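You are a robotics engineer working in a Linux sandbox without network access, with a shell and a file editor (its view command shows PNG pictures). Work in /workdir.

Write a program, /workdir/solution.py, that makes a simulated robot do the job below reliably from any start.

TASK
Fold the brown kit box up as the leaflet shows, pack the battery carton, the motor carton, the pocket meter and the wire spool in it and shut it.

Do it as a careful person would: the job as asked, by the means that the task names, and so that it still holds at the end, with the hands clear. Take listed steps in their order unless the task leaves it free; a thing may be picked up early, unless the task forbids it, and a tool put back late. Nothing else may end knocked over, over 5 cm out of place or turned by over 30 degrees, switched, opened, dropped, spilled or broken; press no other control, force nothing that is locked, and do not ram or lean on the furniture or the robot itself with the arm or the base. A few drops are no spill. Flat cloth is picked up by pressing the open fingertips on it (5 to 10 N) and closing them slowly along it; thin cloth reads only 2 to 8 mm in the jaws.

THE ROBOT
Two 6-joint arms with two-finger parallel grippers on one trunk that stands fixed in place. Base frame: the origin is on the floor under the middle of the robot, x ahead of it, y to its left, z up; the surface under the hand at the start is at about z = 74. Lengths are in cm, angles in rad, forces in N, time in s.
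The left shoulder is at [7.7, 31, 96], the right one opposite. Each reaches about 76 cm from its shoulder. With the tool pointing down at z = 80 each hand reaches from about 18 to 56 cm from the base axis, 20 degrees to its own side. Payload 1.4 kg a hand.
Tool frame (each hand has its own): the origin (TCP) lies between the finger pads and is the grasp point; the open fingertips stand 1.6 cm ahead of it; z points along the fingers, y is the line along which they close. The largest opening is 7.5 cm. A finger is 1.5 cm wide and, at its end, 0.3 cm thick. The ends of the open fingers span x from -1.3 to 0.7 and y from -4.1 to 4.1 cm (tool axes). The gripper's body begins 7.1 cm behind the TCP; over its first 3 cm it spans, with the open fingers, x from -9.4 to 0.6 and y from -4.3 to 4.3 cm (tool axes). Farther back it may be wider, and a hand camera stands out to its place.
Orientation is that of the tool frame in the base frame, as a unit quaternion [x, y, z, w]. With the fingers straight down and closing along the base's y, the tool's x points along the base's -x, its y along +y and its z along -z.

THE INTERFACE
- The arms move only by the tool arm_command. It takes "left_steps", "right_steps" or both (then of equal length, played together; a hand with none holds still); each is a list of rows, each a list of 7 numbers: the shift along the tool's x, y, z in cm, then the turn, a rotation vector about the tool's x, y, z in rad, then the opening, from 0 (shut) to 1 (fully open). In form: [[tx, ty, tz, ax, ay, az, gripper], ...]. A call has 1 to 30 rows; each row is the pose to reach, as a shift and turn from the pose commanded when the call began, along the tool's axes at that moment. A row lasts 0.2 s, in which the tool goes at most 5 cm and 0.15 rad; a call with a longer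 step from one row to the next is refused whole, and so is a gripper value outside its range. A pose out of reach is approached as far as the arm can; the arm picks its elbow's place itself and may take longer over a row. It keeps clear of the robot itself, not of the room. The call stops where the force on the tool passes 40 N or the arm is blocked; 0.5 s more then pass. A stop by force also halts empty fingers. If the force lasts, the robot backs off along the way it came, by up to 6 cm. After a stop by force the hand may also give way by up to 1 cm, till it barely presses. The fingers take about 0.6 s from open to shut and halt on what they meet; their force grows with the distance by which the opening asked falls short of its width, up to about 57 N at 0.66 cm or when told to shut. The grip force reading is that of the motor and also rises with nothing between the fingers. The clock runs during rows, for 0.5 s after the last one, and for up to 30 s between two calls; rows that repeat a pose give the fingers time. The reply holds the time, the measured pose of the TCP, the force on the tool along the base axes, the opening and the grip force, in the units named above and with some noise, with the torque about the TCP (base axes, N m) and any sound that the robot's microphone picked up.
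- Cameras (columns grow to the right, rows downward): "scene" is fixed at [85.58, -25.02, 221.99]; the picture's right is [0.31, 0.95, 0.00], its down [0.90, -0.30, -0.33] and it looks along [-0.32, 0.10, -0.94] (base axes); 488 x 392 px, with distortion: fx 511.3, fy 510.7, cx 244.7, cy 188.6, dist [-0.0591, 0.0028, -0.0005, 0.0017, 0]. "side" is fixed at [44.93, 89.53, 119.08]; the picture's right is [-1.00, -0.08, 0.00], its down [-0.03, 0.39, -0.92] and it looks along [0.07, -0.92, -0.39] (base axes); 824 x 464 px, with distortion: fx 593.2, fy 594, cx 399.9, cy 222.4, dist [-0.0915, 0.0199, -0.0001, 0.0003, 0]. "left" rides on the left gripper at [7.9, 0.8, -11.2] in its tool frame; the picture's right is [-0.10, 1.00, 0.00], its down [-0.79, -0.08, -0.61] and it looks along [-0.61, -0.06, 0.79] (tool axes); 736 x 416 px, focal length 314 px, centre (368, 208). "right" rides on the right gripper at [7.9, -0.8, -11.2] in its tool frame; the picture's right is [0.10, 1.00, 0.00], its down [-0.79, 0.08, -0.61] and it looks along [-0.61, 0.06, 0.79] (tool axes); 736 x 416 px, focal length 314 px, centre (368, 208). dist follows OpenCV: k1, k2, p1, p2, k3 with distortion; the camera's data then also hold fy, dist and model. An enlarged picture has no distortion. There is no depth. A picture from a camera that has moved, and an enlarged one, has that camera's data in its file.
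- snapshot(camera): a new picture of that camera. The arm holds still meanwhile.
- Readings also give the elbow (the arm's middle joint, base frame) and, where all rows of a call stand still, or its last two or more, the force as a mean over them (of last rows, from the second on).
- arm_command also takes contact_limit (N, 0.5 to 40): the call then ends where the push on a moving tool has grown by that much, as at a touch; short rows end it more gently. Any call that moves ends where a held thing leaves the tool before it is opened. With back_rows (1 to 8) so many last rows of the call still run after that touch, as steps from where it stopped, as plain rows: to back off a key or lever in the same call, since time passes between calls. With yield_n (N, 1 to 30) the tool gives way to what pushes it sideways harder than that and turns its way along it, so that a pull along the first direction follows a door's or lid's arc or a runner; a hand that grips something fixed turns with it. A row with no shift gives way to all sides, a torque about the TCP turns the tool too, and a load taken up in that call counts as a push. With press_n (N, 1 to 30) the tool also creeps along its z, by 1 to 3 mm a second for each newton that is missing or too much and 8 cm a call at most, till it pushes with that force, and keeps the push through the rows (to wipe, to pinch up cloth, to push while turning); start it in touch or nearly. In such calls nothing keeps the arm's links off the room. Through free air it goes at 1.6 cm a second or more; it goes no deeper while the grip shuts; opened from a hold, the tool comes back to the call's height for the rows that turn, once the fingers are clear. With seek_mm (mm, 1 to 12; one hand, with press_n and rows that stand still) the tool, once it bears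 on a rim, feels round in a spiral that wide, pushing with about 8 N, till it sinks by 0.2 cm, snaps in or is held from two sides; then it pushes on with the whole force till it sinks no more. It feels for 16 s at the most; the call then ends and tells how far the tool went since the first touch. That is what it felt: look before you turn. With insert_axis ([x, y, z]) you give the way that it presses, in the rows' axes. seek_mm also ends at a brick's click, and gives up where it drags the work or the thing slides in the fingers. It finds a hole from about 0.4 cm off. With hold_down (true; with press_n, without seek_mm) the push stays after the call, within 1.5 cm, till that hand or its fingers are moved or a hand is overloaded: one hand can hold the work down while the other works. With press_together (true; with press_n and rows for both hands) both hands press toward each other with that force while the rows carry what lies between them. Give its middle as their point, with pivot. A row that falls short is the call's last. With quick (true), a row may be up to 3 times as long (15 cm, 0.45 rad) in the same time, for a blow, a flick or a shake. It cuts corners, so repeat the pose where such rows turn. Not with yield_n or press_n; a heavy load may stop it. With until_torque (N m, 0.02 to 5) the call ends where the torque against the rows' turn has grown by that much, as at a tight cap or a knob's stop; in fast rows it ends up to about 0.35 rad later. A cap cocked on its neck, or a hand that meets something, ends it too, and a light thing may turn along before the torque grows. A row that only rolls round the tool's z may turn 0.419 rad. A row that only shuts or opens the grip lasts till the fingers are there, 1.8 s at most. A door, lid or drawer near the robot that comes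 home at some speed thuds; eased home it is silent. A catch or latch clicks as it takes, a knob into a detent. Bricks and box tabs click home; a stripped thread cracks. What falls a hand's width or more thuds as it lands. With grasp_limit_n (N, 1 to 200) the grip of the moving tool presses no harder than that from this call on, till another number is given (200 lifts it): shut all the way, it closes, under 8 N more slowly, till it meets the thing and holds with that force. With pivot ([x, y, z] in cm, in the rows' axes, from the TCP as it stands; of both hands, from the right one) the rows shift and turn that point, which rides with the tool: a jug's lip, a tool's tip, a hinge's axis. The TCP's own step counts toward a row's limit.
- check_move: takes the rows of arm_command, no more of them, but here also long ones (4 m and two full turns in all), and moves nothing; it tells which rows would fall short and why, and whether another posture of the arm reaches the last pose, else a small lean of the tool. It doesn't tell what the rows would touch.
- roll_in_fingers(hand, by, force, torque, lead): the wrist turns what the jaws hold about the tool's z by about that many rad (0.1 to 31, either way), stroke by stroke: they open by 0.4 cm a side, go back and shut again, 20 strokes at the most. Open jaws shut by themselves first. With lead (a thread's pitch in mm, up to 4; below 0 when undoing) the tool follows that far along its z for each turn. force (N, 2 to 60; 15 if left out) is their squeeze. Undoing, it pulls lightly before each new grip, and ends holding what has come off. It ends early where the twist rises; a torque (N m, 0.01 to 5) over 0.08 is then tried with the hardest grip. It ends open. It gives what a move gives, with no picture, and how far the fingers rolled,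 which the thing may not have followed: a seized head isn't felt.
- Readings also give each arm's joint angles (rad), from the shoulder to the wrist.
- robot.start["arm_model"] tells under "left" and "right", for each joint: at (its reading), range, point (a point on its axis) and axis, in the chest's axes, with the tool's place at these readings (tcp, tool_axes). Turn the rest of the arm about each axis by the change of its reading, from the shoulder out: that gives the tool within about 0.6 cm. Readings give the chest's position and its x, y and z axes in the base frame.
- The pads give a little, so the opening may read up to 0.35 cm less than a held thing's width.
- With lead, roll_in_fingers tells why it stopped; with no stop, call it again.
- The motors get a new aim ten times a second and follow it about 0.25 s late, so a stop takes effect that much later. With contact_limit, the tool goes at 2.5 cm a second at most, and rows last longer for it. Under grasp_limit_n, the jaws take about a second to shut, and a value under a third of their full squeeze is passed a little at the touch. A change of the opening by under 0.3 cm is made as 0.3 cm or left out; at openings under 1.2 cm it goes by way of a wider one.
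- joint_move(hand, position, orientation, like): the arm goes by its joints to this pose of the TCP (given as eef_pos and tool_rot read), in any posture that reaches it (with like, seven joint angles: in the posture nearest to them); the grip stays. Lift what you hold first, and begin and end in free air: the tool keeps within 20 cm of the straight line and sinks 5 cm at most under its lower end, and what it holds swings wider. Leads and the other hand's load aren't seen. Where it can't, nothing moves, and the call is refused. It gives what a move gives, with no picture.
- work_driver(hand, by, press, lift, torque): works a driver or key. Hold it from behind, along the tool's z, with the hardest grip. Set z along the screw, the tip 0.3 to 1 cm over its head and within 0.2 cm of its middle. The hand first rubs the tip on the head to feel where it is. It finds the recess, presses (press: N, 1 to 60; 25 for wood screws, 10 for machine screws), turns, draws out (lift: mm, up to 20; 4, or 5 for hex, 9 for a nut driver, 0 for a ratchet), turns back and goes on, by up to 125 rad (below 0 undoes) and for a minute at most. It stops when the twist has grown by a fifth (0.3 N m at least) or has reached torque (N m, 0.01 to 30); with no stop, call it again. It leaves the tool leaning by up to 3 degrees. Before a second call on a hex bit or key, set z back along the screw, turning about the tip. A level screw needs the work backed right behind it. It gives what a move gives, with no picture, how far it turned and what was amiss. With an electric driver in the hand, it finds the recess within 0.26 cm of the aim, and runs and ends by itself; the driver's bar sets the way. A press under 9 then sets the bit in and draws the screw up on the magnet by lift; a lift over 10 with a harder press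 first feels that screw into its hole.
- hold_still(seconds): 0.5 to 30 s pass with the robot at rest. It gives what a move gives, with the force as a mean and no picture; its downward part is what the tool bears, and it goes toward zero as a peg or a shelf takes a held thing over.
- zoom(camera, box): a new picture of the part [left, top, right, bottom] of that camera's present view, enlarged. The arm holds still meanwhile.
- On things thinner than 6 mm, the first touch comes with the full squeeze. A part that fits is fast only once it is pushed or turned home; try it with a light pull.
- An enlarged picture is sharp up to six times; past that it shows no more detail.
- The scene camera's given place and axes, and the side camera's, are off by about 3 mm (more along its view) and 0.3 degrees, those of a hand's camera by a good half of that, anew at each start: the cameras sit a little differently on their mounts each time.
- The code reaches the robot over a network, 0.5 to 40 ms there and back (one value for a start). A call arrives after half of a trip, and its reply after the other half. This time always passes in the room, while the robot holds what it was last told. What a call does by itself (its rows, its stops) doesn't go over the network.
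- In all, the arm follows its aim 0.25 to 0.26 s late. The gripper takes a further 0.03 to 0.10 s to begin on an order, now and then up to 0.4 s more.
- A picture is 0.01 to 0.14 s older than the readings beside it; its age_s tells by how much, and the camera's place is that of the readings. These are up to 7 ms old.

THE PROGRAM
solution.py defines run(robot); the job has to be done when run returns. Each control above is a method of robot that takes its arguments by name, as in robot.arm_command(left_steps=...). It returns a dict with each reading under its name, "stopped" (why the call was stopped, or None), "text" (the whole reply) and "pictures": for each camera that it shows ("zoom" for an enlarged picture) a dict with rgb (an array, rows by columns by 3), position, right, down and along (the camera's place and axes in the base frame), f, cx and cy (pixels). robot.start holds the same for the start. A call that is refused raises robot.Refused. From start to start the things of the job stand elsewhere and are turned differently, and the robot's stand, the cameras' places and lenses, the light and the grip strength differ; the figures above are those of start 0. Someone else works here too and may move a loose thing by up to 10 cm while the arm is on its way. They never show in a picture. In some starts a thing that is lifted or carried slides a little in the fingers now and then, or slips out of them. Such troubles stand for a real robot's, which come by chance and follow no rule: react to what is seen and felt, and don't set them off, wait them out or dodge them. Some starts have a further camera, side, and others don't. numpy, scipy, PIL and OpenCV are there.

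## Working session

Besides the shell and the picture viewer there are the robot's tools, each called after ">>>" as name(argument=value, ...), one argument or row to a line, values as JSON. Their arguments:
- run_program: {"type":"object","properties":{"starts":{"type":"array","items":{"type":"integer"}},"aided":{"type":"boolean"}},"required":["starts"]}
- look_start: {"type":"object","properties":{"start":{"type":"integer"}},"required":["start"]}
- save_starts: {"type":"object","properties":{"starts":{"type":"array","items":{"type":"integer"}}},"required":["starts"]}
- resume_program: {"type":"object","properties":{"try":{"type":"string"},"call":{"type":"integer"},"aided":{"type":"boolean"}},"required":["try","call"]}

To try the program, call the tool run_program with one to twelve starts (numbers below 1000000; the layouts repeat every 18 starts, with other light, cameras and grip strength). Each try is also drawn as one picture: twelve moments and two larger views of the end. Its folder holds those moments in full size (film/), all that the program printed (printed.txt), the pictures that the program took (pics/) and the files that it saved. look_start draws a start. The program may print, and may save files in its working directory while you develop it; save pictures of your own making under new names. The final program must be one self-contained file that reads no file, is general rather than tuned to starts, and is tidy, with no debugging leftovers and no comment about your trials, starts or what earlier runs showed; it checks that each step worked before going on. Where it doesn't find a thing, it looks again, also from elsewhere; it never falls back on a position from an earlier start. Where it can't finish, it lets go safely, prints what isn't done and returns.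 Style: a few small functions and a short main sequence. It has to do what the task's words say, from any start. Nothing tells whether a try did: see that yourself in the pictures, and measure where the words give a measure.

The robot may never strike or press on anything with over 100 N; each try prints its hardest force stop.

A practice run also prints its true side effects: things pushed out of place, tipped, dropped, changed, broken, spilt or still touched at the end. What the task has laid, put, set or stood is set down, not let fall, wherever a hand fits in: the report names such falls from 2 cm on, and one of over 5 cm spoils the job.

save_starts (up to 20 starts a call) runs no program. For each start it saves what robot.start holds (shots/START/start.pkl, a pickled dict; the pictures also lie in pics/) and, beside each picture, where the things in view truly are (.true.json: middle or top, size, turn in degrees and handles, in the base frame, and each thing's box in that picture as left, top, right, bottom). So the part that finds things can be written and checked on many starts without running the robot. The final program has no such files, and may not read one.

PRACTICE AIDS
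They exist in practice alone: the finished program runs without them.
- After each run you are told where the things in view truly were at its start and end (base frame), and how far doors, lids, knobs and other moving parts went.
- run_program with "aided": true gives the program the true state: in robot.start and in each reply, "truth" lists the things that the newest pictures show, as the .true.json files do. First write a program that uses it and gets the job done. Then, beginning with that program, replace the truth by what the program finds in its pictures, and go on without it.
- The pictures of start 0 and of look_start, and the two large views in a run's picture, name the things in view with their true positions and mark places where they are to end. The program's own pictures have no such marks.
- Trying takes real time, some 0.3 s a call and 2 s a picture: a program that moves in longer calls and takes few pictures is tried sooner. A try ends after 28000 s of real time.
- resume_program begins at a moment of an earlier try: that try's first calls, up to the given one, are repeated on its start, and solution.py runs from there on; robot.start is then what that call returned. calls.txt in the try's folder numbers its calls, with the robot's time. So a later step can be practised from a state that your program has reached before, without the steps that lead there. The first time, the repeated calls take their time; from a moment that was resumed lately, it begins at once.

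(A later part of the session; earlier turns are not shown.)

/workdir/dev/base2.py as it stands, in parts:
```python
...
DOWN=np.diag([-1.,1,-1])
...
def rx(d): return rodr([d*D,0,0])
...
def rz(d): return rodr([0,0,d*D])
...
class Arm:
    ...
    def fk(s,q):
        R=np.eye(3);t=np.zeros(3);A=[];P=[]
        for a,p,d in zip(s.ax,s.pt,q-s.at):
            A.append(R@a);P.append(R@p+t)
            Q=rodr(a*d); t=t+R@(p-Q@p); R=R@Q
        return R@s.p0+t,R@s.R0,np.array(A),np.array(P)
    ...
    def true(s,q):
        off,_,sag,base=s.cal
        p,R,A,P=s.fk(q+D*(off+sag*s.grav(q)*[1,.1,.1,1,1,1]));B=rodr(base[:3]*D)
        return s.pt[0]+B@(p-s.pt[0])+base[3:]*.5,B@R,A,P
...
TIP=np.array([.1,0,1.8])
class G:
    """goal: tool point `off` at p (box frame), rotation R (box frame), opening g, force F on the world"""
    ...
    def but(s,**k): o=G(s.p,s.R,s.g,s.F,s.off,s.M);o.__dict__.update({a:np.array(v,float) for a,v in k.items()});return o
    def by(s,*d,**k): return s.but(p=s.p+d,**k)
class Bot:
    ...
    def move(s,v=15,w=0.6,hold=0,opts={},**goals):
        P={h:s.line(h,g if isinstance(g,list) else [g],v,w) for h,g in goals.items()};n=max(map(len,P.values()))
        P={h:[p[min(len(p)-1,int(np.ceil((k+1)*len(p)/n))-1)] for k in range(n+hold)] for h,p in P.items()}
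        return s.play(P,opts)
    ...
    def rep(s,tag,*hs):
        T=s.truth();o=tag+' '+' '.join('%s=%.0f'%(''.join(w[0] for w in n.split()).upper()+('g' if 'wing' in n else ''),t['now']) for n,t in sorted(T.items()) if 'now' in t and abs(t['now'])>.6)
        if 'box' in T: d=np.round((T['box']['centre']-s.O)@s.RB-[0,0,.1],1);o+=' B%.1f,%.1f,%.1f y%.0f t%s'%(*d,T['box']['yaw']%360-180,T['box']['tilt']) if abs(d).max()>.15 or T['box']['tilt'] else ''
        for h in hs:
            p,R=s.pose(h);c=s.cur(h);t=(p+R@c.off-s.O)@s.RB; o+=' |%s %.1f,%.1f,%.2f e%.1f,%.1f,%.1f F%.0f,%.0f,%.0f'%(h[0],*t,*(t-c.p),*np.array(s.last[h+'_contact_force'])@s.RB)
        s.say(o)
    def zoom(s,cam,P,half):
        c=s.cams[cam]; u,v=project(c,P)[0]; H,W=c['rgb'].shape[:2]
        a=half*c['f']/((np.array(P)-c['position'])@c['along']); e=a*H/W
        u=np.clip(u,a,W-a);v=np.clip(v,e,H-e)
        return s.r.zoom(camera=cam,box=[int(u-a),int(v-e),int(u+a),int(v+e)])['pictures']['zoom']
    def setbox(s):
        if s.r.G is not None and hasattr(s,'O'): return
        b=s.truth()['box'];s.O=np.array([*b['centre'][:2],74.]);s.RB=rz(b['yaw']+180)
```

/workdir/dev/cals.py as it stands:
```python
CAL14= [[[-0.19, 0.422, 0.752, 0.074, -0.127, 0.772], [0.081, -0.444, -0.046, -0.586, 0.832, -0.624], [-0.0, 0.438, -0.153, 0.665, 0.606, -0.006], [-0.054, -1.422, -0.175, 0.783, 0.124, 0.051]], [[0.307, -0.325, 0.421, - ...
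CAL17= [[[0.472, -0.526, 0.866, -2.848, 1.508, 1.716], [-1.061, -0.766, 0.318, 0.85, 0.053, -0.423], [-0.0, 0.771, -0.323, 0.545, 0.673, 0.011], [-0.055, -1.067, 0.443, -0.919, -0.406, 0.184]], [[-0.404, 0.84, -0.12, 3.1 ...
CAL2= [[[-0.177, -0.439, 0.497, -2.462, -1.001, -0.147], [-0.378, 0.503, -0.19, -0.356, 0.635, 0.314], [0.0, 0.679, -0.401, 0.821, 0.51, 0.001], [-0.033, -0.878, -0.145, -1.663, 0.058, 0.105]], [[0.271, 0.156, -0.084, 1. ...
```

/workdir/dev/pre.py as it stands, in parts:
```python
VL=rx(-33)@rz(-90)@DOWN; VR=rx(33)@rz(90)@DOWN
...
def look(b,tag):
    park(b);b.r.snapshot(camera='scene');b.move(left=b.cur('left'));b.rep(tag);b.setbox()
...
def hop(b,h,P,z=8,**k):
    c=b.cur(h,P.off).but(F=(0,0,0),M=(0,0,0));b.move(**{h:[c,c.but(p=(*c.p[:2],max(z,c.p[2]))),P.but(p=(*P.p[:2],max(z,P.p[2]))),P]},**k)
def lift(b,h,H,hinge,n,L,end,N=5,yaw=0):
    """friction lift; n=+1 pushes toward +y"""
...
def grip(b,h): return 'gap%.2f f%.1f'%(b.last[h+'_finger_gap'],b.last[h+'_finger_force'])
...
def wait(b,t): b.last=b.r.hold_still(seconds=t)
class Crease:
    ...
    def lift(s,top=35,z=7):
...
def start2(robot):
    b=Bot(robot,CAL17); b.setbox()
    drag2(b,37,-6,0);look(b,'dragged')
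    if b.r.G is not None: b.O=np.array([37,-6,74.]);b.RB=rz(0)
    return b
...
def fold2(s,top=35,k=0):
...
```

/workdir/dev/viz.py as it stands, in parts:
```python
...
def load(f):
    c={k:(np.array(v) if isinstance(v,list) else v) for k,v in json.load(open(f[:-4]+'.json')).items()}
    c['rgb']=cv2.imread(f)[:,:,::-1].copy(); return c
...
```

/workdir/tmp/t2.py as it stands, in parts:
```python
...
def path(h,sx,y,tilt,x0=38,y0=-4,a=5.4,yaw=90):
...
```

View /workdir/start0/pics/000_side.png

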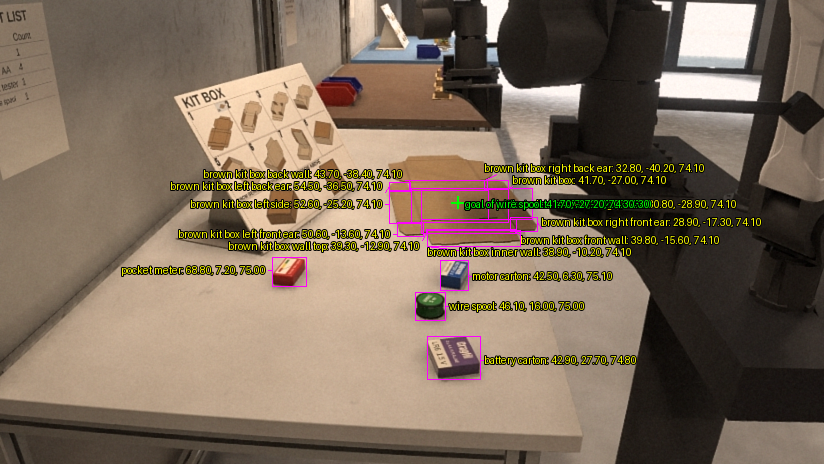

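View /workdir/start0/pics/000_scene.png

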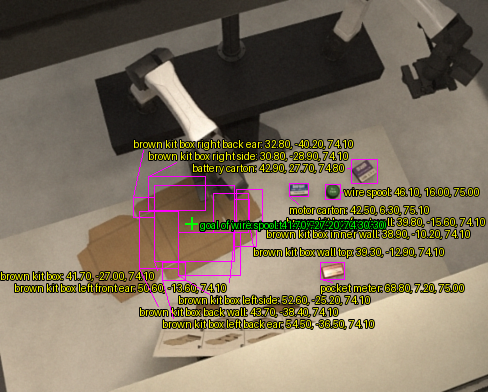

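```bash
cd /workdir; cat >> dev/pre.py <<'E'
def flatten2(b,sx,top=162):
    h='right';u=lambda t:np.array([sx*np.cos(t*D),0,np.sin(t*D)]);O=np.array([sx*8.65,-3.5,.14]);R=VR
    def at(t,k=1,out=0):
        r=3.9-(t-90)/140;F=k*np.interp(t,[80,130,140,155],[1,4,9,20])*(u(t+90)-.3*u(t)*np.clip((t-90)/20,0,1))
        return G(O+r*u(t)+(.45+out)*u(t-90),R,0,F,(.3,0,1.8))
    hop(b,h,at(90,0,2.6),z=6.5)
    H=G((-sx*3.5,4,.3),rx(-40)@rz(-90)@DOWN,.5,off=(.4,0,1.8));hop(b,'left',H.by(0,0,1),z=8);H=H.but(F=-16*Z);b.move(left=[H.but(F=-2*Z),H],v=4)
    for ts in((90,100,110,120,130),(140,),(150,top)):
        b.move(right=[at(t) for t in ts],v=4);b.rep('s%d'%ts[-1],h)
    wait(b,4);b.rep('w',h)
    b.move(right=[at(140,.6),at(120,.3),at(100,0),at(90,0,1),at(90,0,1).by(0,0,3)],v=5);b.rep('rel')
    b.move(left=[H.but(F=0*X),H.by(0,3,8,F=0*X)])
def sides3(b):
    hop(b,'left',G((-3,33,12),VL))
    for sx in(1,-1):
        k=0.1 if sx>0 else .85;c=Crease(b,'right',(sx*8.85,-4 if sx>0 else 6),sx*X,4.5,rz(90)@DOWN,X,k);c.lift(z=3 if sx>0 else 7);fold2(c,k=k);b.setbox();(flatten if sx>0 else flatten2)(b,sx);hop(b,'left',G((-3,33,12),VL));b.setbox()
E
cat > dev/j2.py <<'E'
def main(robot):
    b=start2(robot);sides3(b);look(b,'sides');b.zoom('side',b.O,18)
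E
./mk j2 17 053 63; cat tmp/t3.py; sed -n 1,200p runs/053*/log.txt | tail -22
```

```text
L finger [36. -2. 81.  1.] R finger [37. -7. 82.  1.]
arm-arm min 2.8 at call 30; calls under: []
plateL min 7.8 at call 27; calls under: []
plateR min 2.2 at call 38; calls under: []
tableL min -2.6 at call 54; calls under: [27 28 29 30 31 33 34 54 55 56 57 59]
tableR min -5.9 at call 13; calls under: [ 2  3 11 12 13 14 15 17 18 19 20 21]
import sys;sys.path.insert(0,'dev')
exec(open('dev/base2.py').read())
import dry
r=pickle.load(open('runs/053_start17/rec.pkl','rb'))
A={h:Arm(r[0]['arm_model'],h,np.zeros((4,6))) for h in('left','right')}
for i in (38,39,40,68,69,70):
    dry.WORST[0]=99
    print(i,np.round(dry.gaps(*[dry.spheres(A[h],np.array(r[i][h+'_joint angles'])[J],r[i][h+'_finger_gap']/7.5) for h in A]),1),dry.WORST[1], r[i]['left_joint angles'],r[i]['left_moment'])
#39 s162 LBE=-50 LFE=-51 LS=153 RBE=1 |r 5.8,-4.5,1.83 e0.2,-0.5,0.2 F-1,-3,20
#40 w LBE=-58 LFE=-58 LS=154 RBE=1 |r 5.8,-4.5,1.67 e0.2,-0.5,0.1 F-0,-2,19
#41 rel LBE=-30 LFE=-30 LS=90
#47 close gap4.79 f12.0 r-1.4,0.1,0.6 err 3.8  LBE=-30 LFE=-29 LS=90 RBE=1 RS=1 B-0.7,0.2,0.1 y0 t0 |r -9.3,5.7,0.06 e-0.5,-0.3,-0.2 F-3,-0,15
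#49 f20 gap4.49 f15.6 r-1.3,0.1,0.9 err 6.5  LBE=-30 LFE=-29 LS=90 RBE=1 RS=25 B-0.7,0.2,-0.0 y0 t0 |r -9.3,5.7,0.07 e-0.4,-0.3,-0.2 F-3,2,23
#50 top gap4.39 f15.9 r-1.1,-0.0,0.2 err 7.2  LBE=-30 LFE=-29 LS=90 RBE=1 RS=40 B-0.7,0.2,-0.0 y0 t0 |r -9.2,5.8,0.23 e-0.4,-0.2,-0.0 F-3,1,20
#52 open gap5.41 f0.0 r-0.2,1.2,-0.3 err 2.0  LBE=-29 LFE=-29 LS=90 RBE=1 RS=18 B-0.6,0.2,0.1 y0 t0 |r -9.3,5.8,0.15 e-0.5,-0.2,-0.1 F-3,-4,8
#53 shut gap4.52 f16.8 r-1.1,0.9,0.1 err 5.7  LBE=-29 LFE=-29 LS=90 RBE=1 RS=18 B-0.6,0.2,0.1 y0 t0 |r -9.6,5.7,0.01 e-0.7,-0.3,-0.3 F-2,1,22
#54 f47 gap2.81 f9.4 r1.5,-0.8,-0.1 err 6.4  LBE=-29 LFE=-29 LS=90 RBE=1 RS=84 B-0.6,0.2,-0.0 y0 t0 |r -8.4,6.7,0.74 e0.4,0.7,0.5 F4,2,14
#56 open gap5.38 f0.9 r0.7,-1.4,-0.0 err 2.7  LBE=-29 LFE=-29 LS=90 RS=68 B-0.5,-0.0,-0.0 y-1 t0 |r -8.0,6.3,0.19 e0.8,0.3,-0.1 F-0,-5,7
#57 shut gap1.72 f2.7 r0.5,-3.4,0.4 err 6.8  LBE=-29 LFE=-29 LS=90 RFE=2 RS=80 B-0.7,0.1,-0.0 y0 t0 |r -7.3,6.2,0.11 e1.5,0.2,-0.2 F0,-3,19
#59 grip gap0.20 f53.7 r-0.5,-0.1,0.5 err 7.3  FW=1 LBE=-29 LFE=-29 LS=90 RFE=1 RS=90 B-0.5,-0.0,0.1 y-1 t0 |r -9.0,5.8,0.16 e-0.1,-0.2,-0.1 F-1,0,16
#60 twist gap0.23 f53.6 r0.0,-1.8,0.7 err 4.3  LBE=-29 LFE=-29 LS=90 RFE=1 RS=122 B-0.5,-0.0,-0.0 y-1 t0 |r -8.7,6.2,0.12 e0.2,0.2,-0.2 F-9,-3,14
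#62 back gap1.49 f0.5 r0.3,0.4,0.2 err 0.2  LBE=-29 LFE=-29 LS=90 RFE=1 RS=74 B-0.4,-0.2,0.1 y-1 t0 |r -8.9,6.1,0.59 e-0.0,0.1,-0.2 F1,2,-3
#63 up gap3.04 f0.0 r-0.2,-0.1,0.2 err 0.3  LBE=-29 LFE=-29 LS=90 RFE=1 RS=68 B-0.5,-0.2,-0.0 y-1 t0 |r -9.0,6.1,5.62 e-0.2,0.1,-0.2 F1,0,-2
#67 s100 LBE=-29 LFE=-29 LS=90 RFE=1 RS=114 B0.2,-0.1,-0.0 y0 t0 |r -6.5,-3.7,4.30 e1.9,0.3,0.3 F-5,-1,1
#68 s120 LBE=-29 LFE=-29 LS=90 RBE=-2 RFE=-2 RS=135 B0.3,-0.2,-0.0 y0 t0 |r -4.8,-3.9,3.55 e2.4,0.1,-0.0 F-6,-1,4
#69 s140 LBE=-29 LFE=-29 LS=90 RBE=-14 RFE=-14 RS=142 B0.3,-0.2,-0.0 y0 t0 |r -4.4,-4.0,3.10 e1.8,-0.0,0.3 F-5,-1,15
#70 s162 LBE=-29 LFE=-29 LS=90 RBE=-11 RFE=-12 RS=139 B0.3,-0.2,-0.0 y0 t0 |r -5.6,-3.6,2.42 e-0.0,0.4,0.8 F-4,-9,24
#71 w LBE=-29 LFE=-29 LS=90 RBE=-8 RFE=-8 RS=138 B0.3,-0.1,-0.0 y0 t0 |r -5.8,-3.4,2.39 e-0.2,0.6,0.8 F-4,-8,24
#72 rel LBE=-29 LFE=-29 LS=90 RBE=-2 RFE=-2 RS=80 B0.3,-0.1,-0.0 y0 t0
#77 sides LFE=-29 RFE=-2 RS=80
```

>>> resume_program(
  try="053_start17",
  call=63,
  aided=true,
)

```text
start 17: the program ran to its end; ended at 183 s after 14 calls; force stops 0; side effects: none; picture: runs/055_start17/film.png
truly, at the start (base frame, cm): brown kit box middle [40.8, 5.0, 74.1], turned -178.0 degrees; battery carton middle [63.6, 24.4, 74.8], turned -121.0 degrees; brown kit box inside top [40.9, 4.9, 74.3], turned -178.0 degrees; motor carton middle [29.4, 28.1, 75.1], turned -89.0 degrees; pocket meter middle [60.7, 7.6, 75.0], turned 176.0 degrees; wire spool middle [37.8, 31.6, 75.0], turned 59.0 degrees; brown kit box right back ear middle [30.1, -6.8, 74.1], turned to 0.0 degrees (shut 90.0, open 0.0); brown kit box right side middle [29.8, 4.7, 74.1], turned to 0.0 degrees (shut 90.0, open 0.0); brown kit box right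 front ear middle [29.5, 16.5, 74.1], turned to -0.0 degrees (shut 90.0, open 0.0); brown kit box inner wall middle [40.4, 22.0, 74.1], turned to 0.0 degrees (shut 90.0, open 0.0); brown kit box wall top middle [40.5, 19.3, 74.1], turned to -0.0 degrees (shut 90.0, open 0.0); brown kit box front wall middle [40.5, 16.6, 74.1], turned to -0.0 degrees (shut 90.0, open 0.0); brown kit box back wall middle [41.2, -6.5, 74.1], turned to -0.0 degrees (shut 90.0, open 0.0); brown kit box right lid wing middle [31.4, -18.2, 74.1], turned to 0.0 degrees (shut 90.0, open 0.0); brown kit box lid middle [41.5, -17.6, 74.1], turned to 0.0 degrees (shut 90.0, open 0.0); brown kit box left front ear middle [51.6, 17.1, 74.1], turned to -0.0 degrees (shut 90.0, open 0.0)
truly, at the end (base frame, cm): brown kit box middle [37.9, -2.5, 74.1], turned 180.0 degrees; battery carton middle [63.6, 24.4, 74.8], turned -121.0 degrees; brown kit box inside top [37.9, -2.7, 74.3], turned 180.0 degrees; motor carton middle [29.4, 28.1, 75.1], turned -89.0 degrees; pocket meter middle [60.7, 7.6, 75.0], turned 176.0 degrees; wire spool middle [37.8, 31.6, 75.0], turned 59.0 degrees; brown kit box lid flap middle [37.7, -35.7, 74.2], turned to 0.0 degrees (shut 90.0, open 0.0); brown kit box inner wall middle [38.0, 14.5, 74.2], turned to -0.0 degrees (shut 90.0, open 0.0); brown kit box wall top middle [38.0, 11.8, 74.2], turned to -0.1 degrees (shut 90.0, open 0.0); brown kit box right front ear middle [28.5, 9.3, 76.4], turned to 0.1 degrees (shut 90.0, open 0.0); brown kit box front wall middle [38.0, 9.1, 74.2], turned to 0.1 degrees (shut 90.0, open 0.0); brown kit box right lid wing middle [27.7, -25.4, 74.2], turned to 0.3 degrees (shut 90.0, open 0.0); brown kit box left front ear middle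 [48.1, 8.8, 76.5], turned to -29.1 degrees (shut 90.0, open 0.0); brown kit box lid middle [37.8, -25.1, 74.1], turned to 0.0 degrees (shut 90.0, open 0.0); brown kit box left lid wing middle [47.9, -25.5, 74.2], turned to 0.2 degrees (shut 90.0, open 0.0); brown kit box right side middle [28.5, -2.4, 76.4], turned to 70.8 degrees (shut 90.0, open 0.0)
truly, parts that move: brown kit box right back ear turns from 90 (shut) to 0 (open) degrees: 0 at the start, 0 to 0.9 on the way, 0 at the end; brown kit box right side turns from 90 (shut) to 0 (open) degrees: 0 at the start, 0 to 130.7 on the way, 70.8 at the end; brown kit box right front ear turns from 90 (shut) to 0 (open) degrees: -0 at the start, -0 to 1.5 on the way, 0.1 at the end; brown kit box inner wall turns from 90 (shut) to 0 (open) degrees: 0 at the start, 0 to 0 on the way, -0 at the end; brown kit box wall top turns from 90 (shut) to 0 (open) degrees: -0 at the start, -0.1 to -0 on the way, -0.1 at the end; brown kit box front wall turns from 90 (shut) to 0 (open) degrees: -0 at the start, -0 to 1 on the way, 0.1 at the end; brown kit box back wall turns from 90 (shut) to 0 (open) degrees: -0 at the start, -0 to 0.1 on the way, -0 at the end; brown kit box right lid wing turns from 90 (shut) to 0 (open) degrees: 0 at the start, 0 to 0.3 on the way, 0.3 at the end
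```

```bash
cd /workdir; ./L
```

```text
/workdir/runs/055_start17
#63 up gap3.04 f0.0 r-0.2,-0.1,0.2 err 0.3  LBE=-29 LFE=-29 LS=90 RFE=1 RS=68 B-0.5,-0.2,-0.0 y-1 t0 |r -9.0,6.1,5.62 e-0.2,0.1,-0.2 F1,0,-2
#67 s130 LBE=-29 LFE=-29 LS=90 RFE=1 RS=118 |r -7.0,-3.6,3.10 e-0.4,-0.1,-0.1 F-8,-1,3
#68 s140 LBE=-29 LFE=-29 LS=90 RS=130 |r -7.0,-4.2,1.98 e-0.8,-0.7,-0.8 F-5,1,6
#69 s162 LFE=-29 LS=90 RS=114 |r -8.5,-6.0,0.02 e-2.9,-2.5,-1.6 F1,0,16
#70 w LFE=-29 LS=90 RS=114 |r -8.5,-6.0,0.03 e-2.9,-2.5,-1.6 F-1,1,17
#71 rel LBE=-29 LFE=-29 LS=90 RS=71 B0.2,-0.1,-0.0 y0 t0
#76 sides LFE=-29 RS=71
```

```bash
cd /workdir; python3 - <<'E'
s=open('dev/pre.py').read()
s=s.replace("""        r=3.9-(t-90)/140;F=k*np.interp(t,[80,130,140,155],[1,4,9,20])*(u(t+90)-.3*u(t)*np.clip((t-90)/20,0,1))
        return G(O+r*u(t)+(.45+out)*u(t-90),R,0,F,(.3,0,1.8))
    hop(b,h,at(90,0,2.6),z=6.5)""","""        r=4.1-(t-90)/160;T=[90,130,140,148,160];F=k*np.array([-sx*np.interp(t,T,[2,5,6.5,6.5,5]),0,-np.interp(t,T,[0,3,9,15,20])])
        return G(O+r*u(t)+(.45+out)*u(t-90),R,0,F,(.3,0,1.8))
    hop(b,h,at(90,0,2.6),z=6.5)""").replace("for ts in((90,100,110,120,130),(140,),(150,top)):","for ts in((90,100,110,120,130),(140,),(148,),(top,)):").replace("def flatten2(b,sx,top=162)","def flatten2(b,sx,top=160)")
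open('dev/pre.py','w').write(s)
E
./mk j2 17 053 63; grep -n "s1[0-9]*\| w " runs/053*/log.txt | head -5
```

```text
L finger [36. -2. 81.  1.] R finger [37. -7. 82.  1.]
arm-arm min 2.8 at call 30; calls under: []
plateL min 7.8 at call 27; calls under: []
plateR min 2.2 at call 38; calls under: []
tableL min -2.6 at call 54; calls under: [27 28 29 30 31 33 34 54 55 56 57 58]
tableR min -5.9 at call 13; calls under: [ 2  3 11 12 13 14 15 17 18 19 20 21]
3:#36 s100 LS=132 RBE=1 |r 6.0,-4.3,3.48 e-2.4,-0.3,-0.5 F-4,-4,4
4:#37 s120 LBE=-11 LFE=-11 LS=141 RBE=1 |r 5.3,-4.5,2.97 e-1.9,-0.5,-0.6 F9,3,7
6:#38 s140 LBE=-27 LFE=-27 LS=147 RBE=1 |r 4.8,-4.6,2.40 e-1.4,-0.6,-0.4 F5,0,16
7:#39 s162 LBE=-50 LFE=-51 LS=153 RBE=1 |r 5.8,-4.5,1.83 e0.2,-0.5,0.2 F-1,-3,20
8:#40 w LBE=-58 LFE=-58 LS=154 RBE=1 |r 5.8,-4.5,1.67 e0.2,-0.5,0.1 F-0,-2,19
```

>>> resume_program(
  try="053_start17",
  call=63,
  aided=true,
)

```text
start 17: the program ran to its end; ended at 184 s after 15 calls; force stops 0; side effects: none; picture: runs/056_start17/film.png
truly, at the start (base frame, cm): brown kit box middle [40.8, 5.0, 74.1], turned -178.0 degrees; battery carton middle [63.6, 24.4, 74.8], turned -121.0 degrees; brown kit box inside top [40.9, 4.9, 74.3], turned -178.0 degrees; motor carton middle [29.4, 28.1, 75.1], turned -89.0 degrees; pocket meter middle [60.7, 7.6, 75.0], turned 176.0 degrees; wire spool middle [37.8, 31.6, 75.0], turned 59.0 degrees; brown kit box right back ear middle [30.1, -6.8, 74.1], turned to 0.0 degrees (shut 90.0, open 0.0); brown kit box right side middle [29.8, 4.7, 74.1], turned to 0.0 degrees (shut 90.0, open 0.0); brown kit box right front ear middle [29.5, 16.5, 74.1], turned to -0.0 degrees (shut 90.0, open 0.0); brown kit box inner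 wall middle [40.4, 22.0, 74.1], turned to 0.0 degrees (shut 90.0, open 0.0); brown kit box wall top middle [40.5, 19.3, 74.1], turned to -0.0 degrees (shut 90.0, open 0.0); brown kit box front wall middle [40.5, 16.6, 74.1], turned to -0.0 degrees (shut 90.0, open 0.0); brown kit box back wall middle [41.2, -6.5, 74.1], turned to -0.0 degrees (shut 90.0, open 0.0); brown kit box right lid wing middle [31.4, -18.2, 74.1], turned to 0.0 degrees (shut 90.0, open 0.0); brown kit box lid middle [41.5, -17.6, 74.1], turned to 0.0 degrees (shut 90.0, open 0.0); brown kit box left front ear middle [51.6, 17.1, 74.1], turned to -0.0 degrees (shut 90.0, open 0.0)
truly, at the end (base frame, cm): brown kit box middle [37.8, -2.4, 74.1], turned 179.0 degrees; battery carton middle [63.6, 24.4, 74.8], turned -121.0 degrees; brown kit box inside top [37.8, -2.6, 74.3], turned 179.0 degrees; motor carton middle [29.4, 28.1, 75.1], turned -89.0 degrees; pocket meter middle [60.7, 7.6, 75.0], turned 176.0 degrees; wire spool middle [37.8, 31.6, 75.0], turned 59.0 degrees; brown kit box lid flap middle [37.2, -35.7, 74.2], turned to 0.0 degrees (shut 90.0, open 0.0); brown kit box inner wall middle [38.1, 14.6, 74.2], turned to -0.0 degrees (shut 90.0, open 0.0); brown kit box right front ear middle [28.3, 9.5, 76.3], turned to -0.4 degrees (shut 90.0, open 0.0); brown kit box wall top middle [38.0, 11.9, 74.2], turned to -0.1 degrees (shut 90.0, open 0.0); brown kit box front wall middle [38.0, 9.1, 74.2], turned to 0.1 degrees (shut 90.0, open 0.0); brown kit box right lid wing middle [27.3, -25.2, 74.2], turned to 0.3 degrees (shut 90.0, open 0.0); brown kit box lid middle [37.4, -25.1, 74.1], turned to -0.0 degrees (shut 90.0, open 0.0); brown kit box left front ear middle [48.1,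 8.8, 76.5], turned to -29.1 degrees (shut 90.0, open 0.0); brown kit box left lid wing middle [47.5, -25.6, 74.2], turned to 0.2 degrees (shut 90.0, open 0.0); brown kit box right side middle [28.1, -2.3, 76.4], turned to 66.0 degrees (shut 90.0, open 0.0)
truly, parts that move: brown kit box right back ear turns from 90 (shut) to 0 (open) degrees: 0 at the start, -0.4 to 0.3 on the way, -0.4 at the end; brown kit box right side turns from 90 (shut) to 0 (open) degrees: 0 at the start, 0 to 102.5 on the way, 66 at the end; brown kit box right front ear turns from 90 (shut) to 0 (open) degrees: -0 at the start, -0.4 to 0.7 on the way, -0.4 at the end; brown kit box inner wall turns from 90 (shut) to 0 (open) degrees: 0 at the start, 0 to 0 on the way, -0 at the end; brown kit box wall top turns from 90 (shut) to 0 (open) degrees: -0 at the start, -0.1 to -0 on the way, -0.1 at the end; brown kit box front wall turns from 90 (shut) to 0 (open) degrees: -0 at the start, -0 to 0.3 on the way, 0.1 at the end; brown kit box back wall turns from 90 (shut) to 0 (open) degrees: -0 at the start, -0 to 0.1 on the way, -0 at the end; brown kit box right lid wing turns from 90 (shut) to 0 (open) degrees: 0 at the start, 0 to 0.3 on the way, 0.3 at the end
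```

```bash
cd /workdir; ./L
```

```text
/workdir/runs/056_start17
#63 up gap3.04 f0.0 r-0.2,-0.1,0.2 err 0.3  LBE=-29 LFE=-29 LS=90 RFE=1 RS=68 B-0.5,-0.2,-0.0 y-1 t0 |r -9.0,6.1,5.62 e-0.2,0.1,-0.2 F1,0,-2
#67 s130 LBE=-29 LFE=-29 LS=90 RS=102 |r -4.5,-3.3,3.98 e2.1,0.2,0.6 F1,2,1
#68 s140 LBE=-29 LFE=-29 LS=90 RS=70 |r -2.8,-4.8,2.39 e3.3,-1.3,-0.5 F-5,-1,2
#69 s148 LBE=-29 LFE=-29 LS=90 RS=70 |r -3.7,-6.3,0.52 e2.0,-2.8,-2.0 F-1,0,2
#70 s160 LBE=-29 LFE=-29 LS=90 RS=70 |r -3.8,-6.4,0.32 e1.5,-2.9,-1.5 F-2,-1,11
#71 w LBE=-29 LFE=-29 LS=90 RS=70 |r -3.8,-6.4,0.32 e1.5,-2.9,-1.5 F-3,-1,11
#72 rel LBE=-29 LFE=-29 LS=90 RS=66
#77 sides LFE=-29 RS=66
```

```bash
cd /workdir; python3 - <<'E'
s=open('dev/pre.py').read()
s=s.replace("""r=4.1-(t-90)/160;T=[90,130,140,148,160];F=k*np.array([-sx*np.interp(t,T,[2,5,6.5,6.5,5]),0,-np.interp(t,T,[0,3,9,15,20])])""",
"""T=[90,110,130,140,148,160];r=np.interp(t,T,[2.9,3,3.4,3.7,3.7,3.7]);F=k*np.array([-sx*np.interp(t,T,[2,3.5,5,6.5,6.5,5.5]),0,-np.interp(t,T,[0,.5,2,7,14,20])])""")
open('dev/pre.py','w').write(s)
E
./mk j2 17 053 63 | head -3
```

```text
L finger [36. -2. 81.  1.] R finger [37. -7. 82.  1.]
arm-arm min 2.8 at call 30; calls under: []
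plateL min 7.8 at call 27; calls under: []
```

>>> resume_program(
  try="053_start17",
  call=63,
  aided=true,
)

```text
start 17: the program ran to its end; ended at 184 s after 15 calls; force stops 0; side effects: none; picture: runs/057_start17/film.png
truly, at the start (base frame, cm): brown kit box middle [40.8, 5.0, 74.1], turned -178.0 degrees; battery carton middle [63.6, 24.4, 74.8], turned -121.0 degrees; brown kit box inside top [40.9, 4.9, 74.3], turned -178.0 degrees; motor carton middle [29.4, 28.1, 75.1], turned -89.0 degrees; pocket meter middle [60.7, 7.6, 75.0], turned 176.0 degrees; wire spool middle [37.8, 31.6, 75.0], turned 59.0 degrees; brown kit box right back ear middle [30.1, -6.8, 74.1], turned to 0.0 degrees (shut 90.0, open 0.0); brown kit box right side middle [29.8, 4.7, 74.1], turned to 0.0 degrees (shut 90.0, open 0.0); brown kit box right front ear middle [29.5, 16.5, 74.1], turned to -0.0 degrees (shut 90.0, open 0.0); brown kit box inner wall middle [40.4, 22.0, 74.1], turned to 0.0 degrees (shut 90.0, open 0.0); brown kit box wall top middle [40.5, 19.3, 74.1], turned to -0.0 degrees (shut 90.0, open 0.0); brown kit box front wall middle [40.5, 16.6, 74.1], turned to -0.0 degrees (shut 90.0, open 0.0); brown kit box back wall middle [41.2, -6.5, 74.1], turned to -0.0 degrees (shut 90.0, open 0.0); brown kit box right lid wing middle [31.4, -18.2, 74.1], turned to 0.0 degrees (shut 90.0, open 0.0); brown kit box lid middle [41.5, -17.6, 74.1], turned to 0.0 degrees (shut 90.0, open 0.0); brown kit box left front ear middle [51.6, 17.1, 74.1], turned to -0.0 degrees (shut 90.0, open 0.0)
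truly, at the end (base frame, cm): brown kit box middle [38.2, -2.6, 74.1], turned -179.0 degrees; battery carton middle [63.6, 24.4, 74.8], turned -121.0 degrees; brown kit box inside top [38.2, -2.8, 74.3], turned -179.0 degrees; motor carton middle [29.4, 28.1, 75.1], turned -89.0 degrees; pocket meter middle [60.7, 7.6, 75.0], turned 176.0 degrees; wire spool middle [37.8, 31.6, 75.0], turned 59.0 degrees; brown kit box lid flap middle [39.0, -35.8, 74.2], turned to 0.0 degrees (shut 90.0, open 0.0); brown kit box inner wall middle [37.8, 14.4, 74.2], turned to -0.0 degrees (shut 90.0, open 0.0); brown kit box wall top middle [37.9, 11.7, 74.2], turned to -0.1 degrees (shut 90.0, open 0.0); brown kit box right front ear middle [28.7, 8.9, 76.5], turned to -0.0 degrees (shut 90.0, open 0.0); brown kit box front wall middle [38.0, 8.9, 74.2], turned to 0.1 degrees (shut 90.0, open 0.0); brown kit box right lid wing middle [28.7, -25.8, 74.2], turned to 0.3 degrees (shut 90.0, open 0.0); brown kit box left front ear middle [48.0, 9.0, 76.5], turned to -29.1 degrees (shut 90.0, open 0.0); brown kit box lid middle [38.8, -25.3, 74.1], turned to -0.0 degrees (shut 90.0, open 0.0); brown kit box left lid wing middle [48.9, -25.3, 74.2], turned to 0.2 degrees (shut 90.0, open 0.0); brown kit box right side middle [29.0, -2.9, 76.5], turned to 76.5 degrees (shut 90.0, open 0.0)
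truly, parts that move: brown kit box right back ear turns from 90 (shut) to 0 (open) degrees: 0 at the start, -13.3 to 0.3 on the way, 0.2 at the end; brown kit box right side turns from 90 (shut) to 0 (open) degrees: 0 at the start, 0 to 141 on the way, 76.5 at the end; brown kit box right front ear turns from 90 (shut) to 0 (open) degrees: -0 at the start, -13.3 to 0.7 on the way, -0 at the end; brown kit box inner wall turns from 90 (shut) to 0 (open) degrees: 0 at the start, 0 to 0 on the way, -0 at the end; brown kit box wall top turns from 90 (shut) to 0 (open) degrees: -0 at the start, -0.1 to -0 on the way, -0.1 at the end; brown kit box front wall turns from 90 (shut) to 0 (open) degrees: -0 at the start, -0 to 0.3 on the way, 0.1 at the end; brown kit box back wall turns from 90 (shut) to 0 (open) degrees: -0 at the start, -0 to 0.1 on the way, 0 at the end; brown kit box right lid wing turns from 90 (shut) to 0 (open) degrees: 0 at the start, 0 to 0.3 on the way, 0.3 at the end
```

```bash
cd /workdir; ./L
```

```text
/workdir/runs/057_start17
#63 up gap3.04 f0.0 r-0.2,-0.1,0.2 err 0.3  LBE=-29 LFE=-29 LS=90 RFE=1 RS=68 B-0.5,-0.2,-0.0 y-1 t0 |r -9.0,6.1,5.62 e-0.2,0.1,-0.2 F1,0,-2
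#67 s130 LBE=-29 LFE=-29 LS=90 RS=128 B0.2,-0.1,-0.0 y0 t0 |r -5.9,-3.5,3.33 e0.9,0.0,0.3 F-7,-1,2
#68 s140 LBE=-29 LFE=-29 LS=90 RBE=-5 RFE=-5 RS=138 B0.2,-0.1,-0.0 y0 t0 |r -5.2,-3.5,2.97 e0.9,-0.0,0.1 F-6,-0,8
#69 s148 LBE=-29 LFE=-29 LS=90 RBE=-13 RFE=-13 RS=141 B0.2,-0.1,-0.0 y0 t0 |r -6.2,-4.2,1.83 e-0.5,-0.7,-0.7 F-12,-1,12
#70 s160 LFE=-29 LS=90 RS=113 B0.3,-0.1,-0.0 y0 t0 |r -8.0,-5.8,0.07 e-2.7,-2.3,-1.8 F-6,3,15
#71 w LFE=-29 LS=90 RS=113 B0.3,-0.1,-0.0 y0 t0 |r -8.0,-5.8,0.07 e-2.7,-2.3,-1.8 F-8,2,15
#72 rel LBE=-29 LFE=-29 LS=90 RS=76 B0.5,-0.2,-0.0 y1 t0
#77 sides LFE=-29 RS=76
```

```bash
cd /workdir; cat > tmp/t4.py <<'E'
import sys;sys.path.insert(0,'dev')
exec(open('dev/base2.py').read());exec(open('dev/cals.py').read())
r=pickle.load(open(sys.argv[1],'rb'))
A=Arm(r[0]['arm_model'],'right',CAL17[0])
for i in map(int,sys.argv[2:]):
    q=np.array(r[i]['right_joint angles'])[J];p,R,ax,pt=A.true(q);t=p+R@TIP
    W=np.r_[r[i]['right_contact_force']];M=np.array(r[i]['right_moment'])
    p0=A.fk(q)[0];tau=-(np.cross(ax,p-pt)@W/100+ax@M)
    Jt=np.cross(ax,t-pt)/100;fr=np.array([.4,.4,.4,.08,.08,.08])
    F=np.linalg.lstsq(Jt/fr[:,None],tau/fr,rcond=None)[0]
    C=Jt.T@np.diag(1/K)@Jt*100;w,v=np.linalg.eigh(C)
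    print(i,'q',(q/D).round(0),'tau',tau,'F',F,'res',tau-Jt@F,'k',1/w,'soft',v[:,2],'z',R[:,2])
E
python3 tmp/t4.py runs/057_start17/rec.pkl 67 68 69 70;python3 tmp/t4.py runs/053_start17/rec.pkl 36 37 38 39 40 68 69 70
```

```text
67 q [ 35.  22. 130.   8.  63. -50.] tau [-1.48 -0.5  -2.07 -1.27  0.76 -0.32] F [ 6.6   0.61 -1.71] res [-0.03 -0.    0.01  0.   -0.01 -0.04] k [12.16  2.03  0.96] soft [-0.77 -0.49 -0.41] z [ 0.04  0.55 -0.84]
68 q [ 34.  23. 128.   8.  63. -50.] tau [-1.32  1.62 -0.42 -0.77  0.86 -0.3 ] F [ 5.72  0.91 -7.69] res [-0.17  0.02  0.05  0.   -0.02 -0.06] k [11.81  2.01  0.96] soft [-0.77 -0.48 -0.41] z [ 0.05  0.54 -0.84]
69 q [ 34.  25. 128.  10.  63. -50.] tau [-2.48  2.14 -1.54 -1.56  1.55 -0.47] F [ 10.09   0.78 -11.55] res [-0.29  0.15 -0.15  0.01 -0.02 -0.01] k [11.57  2.05  0.97] soft [-0.79 -0.5  -0.36] z [ 0.01  0.51 -0.86]
70 q [ 34.  28. 128.  13.  63. -51.] tau [-1.92  3.87  1.28 -0.42  1.41 -0.31] F [  4.84  -1.64 -14.78] res [-0.47  0.11  0.06 -0.01 -0.03 -0.  ] k [11.23  2.13  0.98] soft [-0.82 -0.51 -0.26] z [-0.06  0.46 -0.89]
36 q [ 28.  50.  76.  51.  69. -60.] tau [ 0.59  0.65 -1.02 -1.26 -0.23 -0.18] F [ 3.47  3.94 -3.52] res [-0.1   0.05 -0.07  0.01 -0.01 -0.03] k [4.2  1.71 1.1 ] soft [-0.86 -0.42 -0.28] z [-0.08  0.33 -0.94]
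37 q [ 28.  48.  81.  47.  69. -60.] tau [ 1.03  4.61  4.92  2.27 -0.35  0.36] F [-9.18 -1.98 -6.87] res [-0.38  0.01  0.08 -0.01 -0.03  0.02] k [4.49 1.74 1.07] soft [-0.86 -0.43 -0.29] z [-0.06  0.33 -0.94]
38 q [ 29.  47.  84.  45.  70. -59.] tau [ 0.94  7.4   5.11  1.16 -0.23  0.23] F [ -5.43   0.35 -15.44] res [-0.46  0.08 -0.03 -0.01 -0.03  0.07] k [4.68 1.75 1.06] soft [-0.85 -0.44 -0.29] z [-0.05  0.31 -0.95]
39 q [ 28.  46.  87.  39.  71. -59.] tau [ 0.69  8.26  3.93 -0.08  0.7  -0.08] F [  1.89   0.12 -20.35] res [ 1.09 -0.05 -0.17  0.    0.11  0.04] k [5.06 1.73 1.01] soft [-0.83 -0.43 -0.35] z [ 0.01  0.34 -0.94]
40 q [ 28.  46.  87.  38.  70. -59.] tau [ 0.85  8.06  4.13  0.19  0.76 -0.09] F [  1.04  -0.64 -19.45] res [ 1.34 -0.09 -0.17  0.01  0.13 -0.  ] k [5.08 1.73 1.01] soft [-0.83 -0.43 -0.35] z [ 0.    0.34 -0.94]
68 q [ 40.  25. 121.  19.  77. -48.] tau [-1.05  0.55 -1.1  -0.98  0.53 -0.27] F [ 5.33  0.87 -4.03] res [-0.01  0.03 -0.07  0.01 -0.01 -0.05] k [9.12 2.   0.97] soft [-0.72 -0.59 -0.36] z [ 0.1   0.33 -0.94]
69 q [ 39.  26. 119.  21.  76. -50.] tau [-0.94  4.63  1.81 -0.24  0.61 -0.13] F [  4.08   0.13 -15.05] res [-0.01  0.1  -0.19  0.01  0.    0.03] k [8.77 2.   0.97] soft [-0.74 -0.58 -0.34] z [ 0.08  0.34 -0.94]
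70 q [ 38.  28. 118.  22.  71. -50.] tau [1.18 8.27 3.15 0.24 0.71 0.08] F [  1.33   1.3  -24.38] res [ 1.17  0.46 -1.18  0.04  0.12  0.19] k [8.53 2.01 0.98] soft [-0.76 -0.57 -0.31] z [-0.    0.37 -0.93]
```

```bash
cd /workdir; python3 - <<'E'
s=open('dev/pre.py').read()
a=s.index('def flatten2');c=s.index('def sides3')
s=s[:a]+'''def flatten2(b,sx,top=157,gap=1.2):
    h='right';T=[90,110,130,140,148,157]
    def at(t,k=1,g=gap):
        c,s=-np.cos(t*D),np.sin(t*D);x=min(4.8*c+.14*s-gap,2.9*c/s-.14/s);z=2.9 if t<128 else min(2.9,x*s/c+.14/c)
        F=k*np.array([-sx*np.interp(t,T,[1.5,3.5,5,5.5,5,4] if sx>0 else [1.5,3.5,5,7,8,8]),0,-np.interp(t,T,[0,.5,2,9,15,19])])
        return G((sx*(8.65-x-gap/2),-3.5,z+.14),VR,g/7.5,F,(.3,0,1.8))
    hop(b,h,at(90,0,4).by(sx*1.3,0,0),z=6.5)
    H=G((-sx*3.5,4,.3),rx(-40)@rz(-90)@DOWN,.5,off=(.4,0,1.8));hop(b,'left',H.by(0,0,1),z=8);H=H.but(F=-16*Z);b.move(left=[H.but(F=-2*Z),H],v=4)
    for ts in((90,100,110,120,130),(140,),(148,),(top,)):
        b.move(right=[at(t) for t in ts],v=4);b.rep('s%d'%ts[-1]+grip(b,h),h)
    wait(b,4);b.rep('w',h)
    b.move(right=[at(140,.5,2),at(120,.3,3),at(95,0,3),at(95,0,3).by(0,0,3.5)],v=5);b.rep('rel')
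    b.move(left=[H.but(F=0*X),H.by(0,3,8,F=0*X)])
'''+s[c:]
open('dev/pre.py','w').write(s)
E
./mk j2 17 053 63 | head -3
```

```text
L finger [36. -2. 81.  1.] R finger [37. -7. 82.  1.]
arm-arm min 2.8 at call 30; calls under: []
plateL min 7.8 at call 27; calls under: []
```

>>> resume_program(
  try="053_start17",
  call=63,
  aided=true,
)

```text
start 17: the program ran to its end; ended at 165 s after 5 calls; force stops 0; side effects: kit box right side is still touched; picture: runs/058_start17/film.png
truly, at the start (base frame, cm): brown kit box middle [40.8, 5.0, 74.1], turned -178.0 degrees; battery carton middle [63.6, 24.4, 74.8], turned -121.0 degrees; brown kit box inside top [40.9, 4.9, 74.3], turned -178.0 degrees; motor carton middle [29.4, 28.1, 75.1], turned -89.0 degrees; pocket meter middle [60.7, 7.6, 75.0], turned 176.0 degrees; wire spool middle [37.8, 31.6, 75.0], turned 59.0 degrees; brown kit box right back ear middle [30.1, -6.8, 74.1], turned to 0.0 degrees (shut 90.0, open 0.0); brown kit box right side middle [29.8, 4.7, 74.1], turned to 0.0 degrees (shut 90.0, open 0.0); brown kit box right front ear middle [29.5, 16.5, 74.1], turned to -0.0 degrees (shut 90.0, open 0.0); brown kit box inner wall middle [40.4, 22.0, 74.1], turned to 0.0 degrees (shut 90.0, open 0.0); brown kit box wall top middle [40.5, 19.3, 74.1], turned to -0.0 degrees (shut 90.0, open 0.0); brown kit box front wall middle [40.5, 16.6, 74.1], turned to -0.0 degrees (shut 90.0, open 0.0); brown kit box back wall middle [41.2, -6.5, 74.1], turned to -0.0 degrees (shut 90.0, open 0.0); brown kit box right lid wing middle [31.4, -18.2, 74.1], turned to 0.0 degrees (shut 90.0, open 0.0); brown kit box lid middle [41.5, -17.6, 74.1], turned to 0.0 degrees (shut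 90.0, open 0.0); brown kit box left front ear middle [51.6, 17.1, 74.1], turned to -0.0 degrees (shut 90.0, open 0.0)
truly, at the end (base frame, cm): brown kit box middle [40.0, -2.5, 74.2], turned 180.0 degrees; battery carton middle [63.6, 24.4, 74.8], turned -121.0 degrees; brown kit box inside top [40.0, -2.6, 74.3], turned 180.0 degrees; motor carton middle [29.4, 28.1, 75.1], turned -89.0 degrees; pocket meter middle [60.7, 7.6, 75.0], turned 176.0 degrees; wire spool middle [37.8, 31.6, 75.0], turned 59.0 degrees; brown kit box right side middle [31.1, -2.5, 76.6], turned to 84.5 degrees (shut 90.0, open 0.0); brown kit box front wall middle [40.0, 9.1, 74.2], turned to 0.0 degrees (shut 90.0, open 0.0); brown kit box right back ear middle [31.1, -14.0, 76.5], turned to 0.3 degrees (shut 90.0, open 0.0); brown kit box left side middle [48.7, -2.5, 76.6], turned to 89.6 degrees (shut 90.0, open 0.0); brown kit box wall top middle [40.0, 11.8, 74.2], turned to -0.1 degrees (shut 90.0, open 0.0); brown kit box left front ear middle [50.1, 8.9, 76.5], turned to -29.1 degrees (shut 90.0, open 0.0); brown kit box right front ear middle [31.2, 9.3, 76.6], turned to 0.3 degrees (shut 90.0, open 0.0); brown kit box inner wall middle [40.0, 14.5, 74.2], turned to -0.0 degrees (shut 90.0, open 0.0); brown kit box back wall middle [40.0, -14.1, 74.2], turned to 0.0 degrees (shut 90.0, open 0.0); brown kit box left back ear middle [50.0, -13.7, 76.5], turned to -29.4 degrees (shut 90.0, open 0.0)
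truly, parts that move: brown kit box right back ear turns from 90 (shut) to 0 (open) degrees: 0 at the start, 0 to 0.3 on the way, 0.3 at the end; brown kit box right side turns from 90 (shut) to 0 (open) degrees: 0 at the start, 0 to 126.1 on the way, 84.5 at the end; brown kit box right front ear turns from 90 (shut) to 0 (open) degrees: -0 at the start, -0 to 0.7 on the way, 0.3 at the end; brown kit box inner wall turns from 90 (shut) to 0 (open) degrees: 0 at the start, 0 to 0 on the way, -0 at the end; brown kit box wall top turns from 90 (shut) to 0 (open) degrees: -0 at the start, -0.1 to -0 on the way, -0.1 at the end; brown kit box front wall turns from 90 (shut) to 0 (open) degrees: -0 at the start, -0 to 0.3 on the way, 0 at the end; brown kit box back wall turns from 90 (shut) to 0 (open) degrees: -0 at the start, -0 to -0 on the way, 0 at the end; brown kit box right lid wing turns from 90 (shut) to 0 (open) degrees: 0 at the start, 0 to 0.3 on the way, 0.3 at the end
ERR short
```

```bash
cd /workdir; ./L; python3 tmp/t4.py runs/058_start17/rec.pkl 67 68 69 70 71
```

```text
/workdir/runs/058_start17
#63 up gap3.04 f0.0 r-0.2,-0.1,0.2 err 0.3  LBE=-29 LFE=-29 LS=90 RFE=1 RS=68 B-0.5,-0.2,-0.0 y-1 t0 |r -9.0,6.1,5.62 e-0.2,0.1,-0.2 F1,0,-2
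#67 s130gap1.22 f2.9 LBE=-29 LFE=-29 LS=90 RS=126 B0.2,-0.1,-0.0 y0 t0 |r -5.6,-3.3,2.87 e0.4,0.2,0.1 F0,1,-1
#68 !! ['stopped in row 2 (right hand): the held thing left the tool; the commanded pose is now the measured one'] stopped in row 2 (right hand): the held thing left the tool; the commanded pose is now the measured one
ERR short
67 q [ 34.  24. 128.   9.  62. -50.] tau [-0.39 -0.14  0.17  0.08  0.3   0.  ] F [ 0.64 -1.72  0.38] res [ 0.22 -0.09  0.06 -0.01  0.02  0.04] k [11.7   2.02  0.97] soft [-0.78 -0.48 -0.4 ] z [ 0.02  0.55 -0.83]
68 q [ 34.  24. 128.  10.  60. -50.] tau [ 0.23  0.38 -0.07 -0.22  0.05 -0.06] F [ 0.81  1.3  -2.15] res [ 0.1  -0.06  0.05  0.    0.   -0.02] k [11.41  2.03  0.98] soft [-0.79 -0.48 -0.39] z [-0.    0.56 -0.83]Traceback (most recent call last):
  File "/workdir/tmp/t4.py", line 6, in <module>
    q=np.array(r[i]['right_joint angles'])[J];p,R,ax,pt=A.true(q);t=p+R@TIP
               ~^^^
IndexError: list index out of range
```

```bash
cd /workdir; sed -i 's/def flatten2(b,sx,top=157,gap=1.2)/def flatten2(b,sx,top=157,gap=1.6)/; s/else \[1.5,3.5,5,7,8,8\]),0,-np.interp(t,T,\[0,.5,2,9,15,19\])/else [1.5,3.5,5,7,7,7]),0,-np.interp(t,T,[0,.5,2,10,17,22])/' dev/pre.py
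./mk j2 17 053 63 | head -3
```

```text
L finger [36. -2. 81.  1.] R finger [37. -7. 82.  1.]
arm-arm min 2.8 at call 30; calls under: []
plateL min 7.8 at call 27; calls under: []
```

>>> resume_program(
  try="053_start17",
  call=63,
  aided=true,
)

```text
start 17: the program ran to its end; ended at 185 s after 15 calls; force stops 0; side effects: none; picture: runs/059_start17/film.png
truly, at the start (base frame, cm): brown kit box middle [40.8, 5.0, 74.1], turned -178.0 degrees; battery carton middle [63.6, 24.4, 74.8], turned -121.0 degrees; brown kit box inside top [40.9, 4.9, 74.3], turned -178.0 degrees; motor carton middle [29.4, 28.1, 75.1], turned -89.0 degrees; pocket meter middle [60.7, 7.6, 75.0], turned 176.0 degrees; wire spool middle [37.8, 31.6, 75.0], turned 59.0 degrees; brown kit box right back ear middle [30.1, -6.8, 74.1], turned to 0.0 degrees (shut 90.0, open 0.0); brown kit box right side middle [29.8, 4.7, 74.1], turned to 0.0 degrees (shut 90.0, open 0.0); brown kit box right front ear middle [29.5, 16.5, 74.1], turned to -0.0 degrees (shut 90.0, open 0.0); brown kit box inner wall middle [40.4, 22.0, 74.1], turned to 0.0 degrees (shut 90.0, open 0.0); brown kit box wall top middle [40.5, 19.3, 74.1], turned to -0.0 degrees (shut 90.0, open 0.0); brown kit box front wall middle [40.5, 16.6, 74.1], turned to -0.0 degrees (shut 90.0, open 0.0); brown kit box back wall middle [41.2, -6.5, 74.1], turned to -0.0 degrees (shut 90.0, open 0.0); brown kit box right lid wing middle [31.4, -18.2, 74.1], turned to 0.0 degrees (shut 90.0, open 0.0); brown kit box lid middle [41.5, -17.6, 74.1], turned to 0.0 degrees (shut 90.0, open 0.0); brown kit box left front ear middle [51.6, 17.1, 74.1], turned to -0.0 degrees (shut 90.0, open 0.0)
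truly, at the end (base frame, cm): brown kit box middle [37.9, -2.5, 74.1], turned 179.0 degrees; battery carton middle [63.6, 24.4, 74.8], turned -121.0 degrees; brown kit box inside top [37.9, -2.7, 74.3], turned 179.0 degrees; motor carton middle [29.4, 28.1, 75.1], turned -89.0 degrees; pocket meter middle [60.7, 7.6, 75.0], turned 176.0 degrees; wire spool middle [37.8, 31.6, 75.0], turned 59.0 degrees; brown kit box lid flap middle [37.6, -35.8, 74.2], turned to 0.0 degrees (shut 90.0, open 0.0); brown kit box inner wall middle [38.1, 14.5, 74.2], turned to -0.0 degrees (shut 90.0, open 0.0); brown kit box right front ear middle [28.5, 9.2, 76.5], turned to -14.1 degrees (shut 90.0, open 0.0); brown kit box wall top middle [38.1, 11.8, 74.2], turned to -0.1 degrees (shut 90.0, open 0.0); brown kit box front wall middle [38.0, 9.0, 74.2], turned to 0.1 degrees (shut 90.0, open 0.0); brown kit box right lid wing middle [27.6, -25.4, 74.2], turned to 0.3 degrees (shut 90.0, open 0.0); brown kit box left front ear middle [48.1, 8.7, 76.5], turned to -29.1 degrees (shut 90.0, open 0.0); brown kit box lid middle [37.7, -25.2, 74.1], turned to 0.0 degrees (shut 90.0, open 0.0); brown kit box left lid wing middle [47.7, -25.6, 74.2], turned to 0.2 degrees (shut 90.0, open 0.0); brown kit box right side middle [29.1, -2.4, 76.6], turned to 86.6 degrees (shut 90.0, open 0.0)
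truly, parts that move: brown kit box right back ear turns from 90 (shut) to 0 (open) degrees: 0 at the start, -31.2 to 0.3 on the way, -14.1 at the end; brown kit box right side turns from 90 (shut) to 0 (open) degrees: 0 at the start, 0 to 147.6 on the way, 86.6 at the end; brown kit box right front ear turns from 90 (shut) to 0 (open) degrees: -0 at the start, -31.2 to 0.7 on the way, -14.1 at the end; brown kit box inner wall turns from 90 (shut) to 0 (open) degrees: 0 at the start, 0 to 0 on the way, -0 at the end; brown kit box wall top turns from 90 (shut) to 0 (open) degrees: -0 at the start, -0.1 to -0 on the way, -0.1 at the end; brown kit box front wall turns from 90 (shut) to 0 (open) degrees: -0 at the start, -0 to 0.3 on the way, 0.1 at the end; brown kit box back wall turns from 90 (shut) to 0 (open) degrees: -0 at the start, -0 to 0.1 on the way, -0 at the end; brown kit box right lid wing turns from 90 (shut) to 0 (open) degrees: 0 at the start, 0 to 0.3 on the way, 0.3 at the end
```

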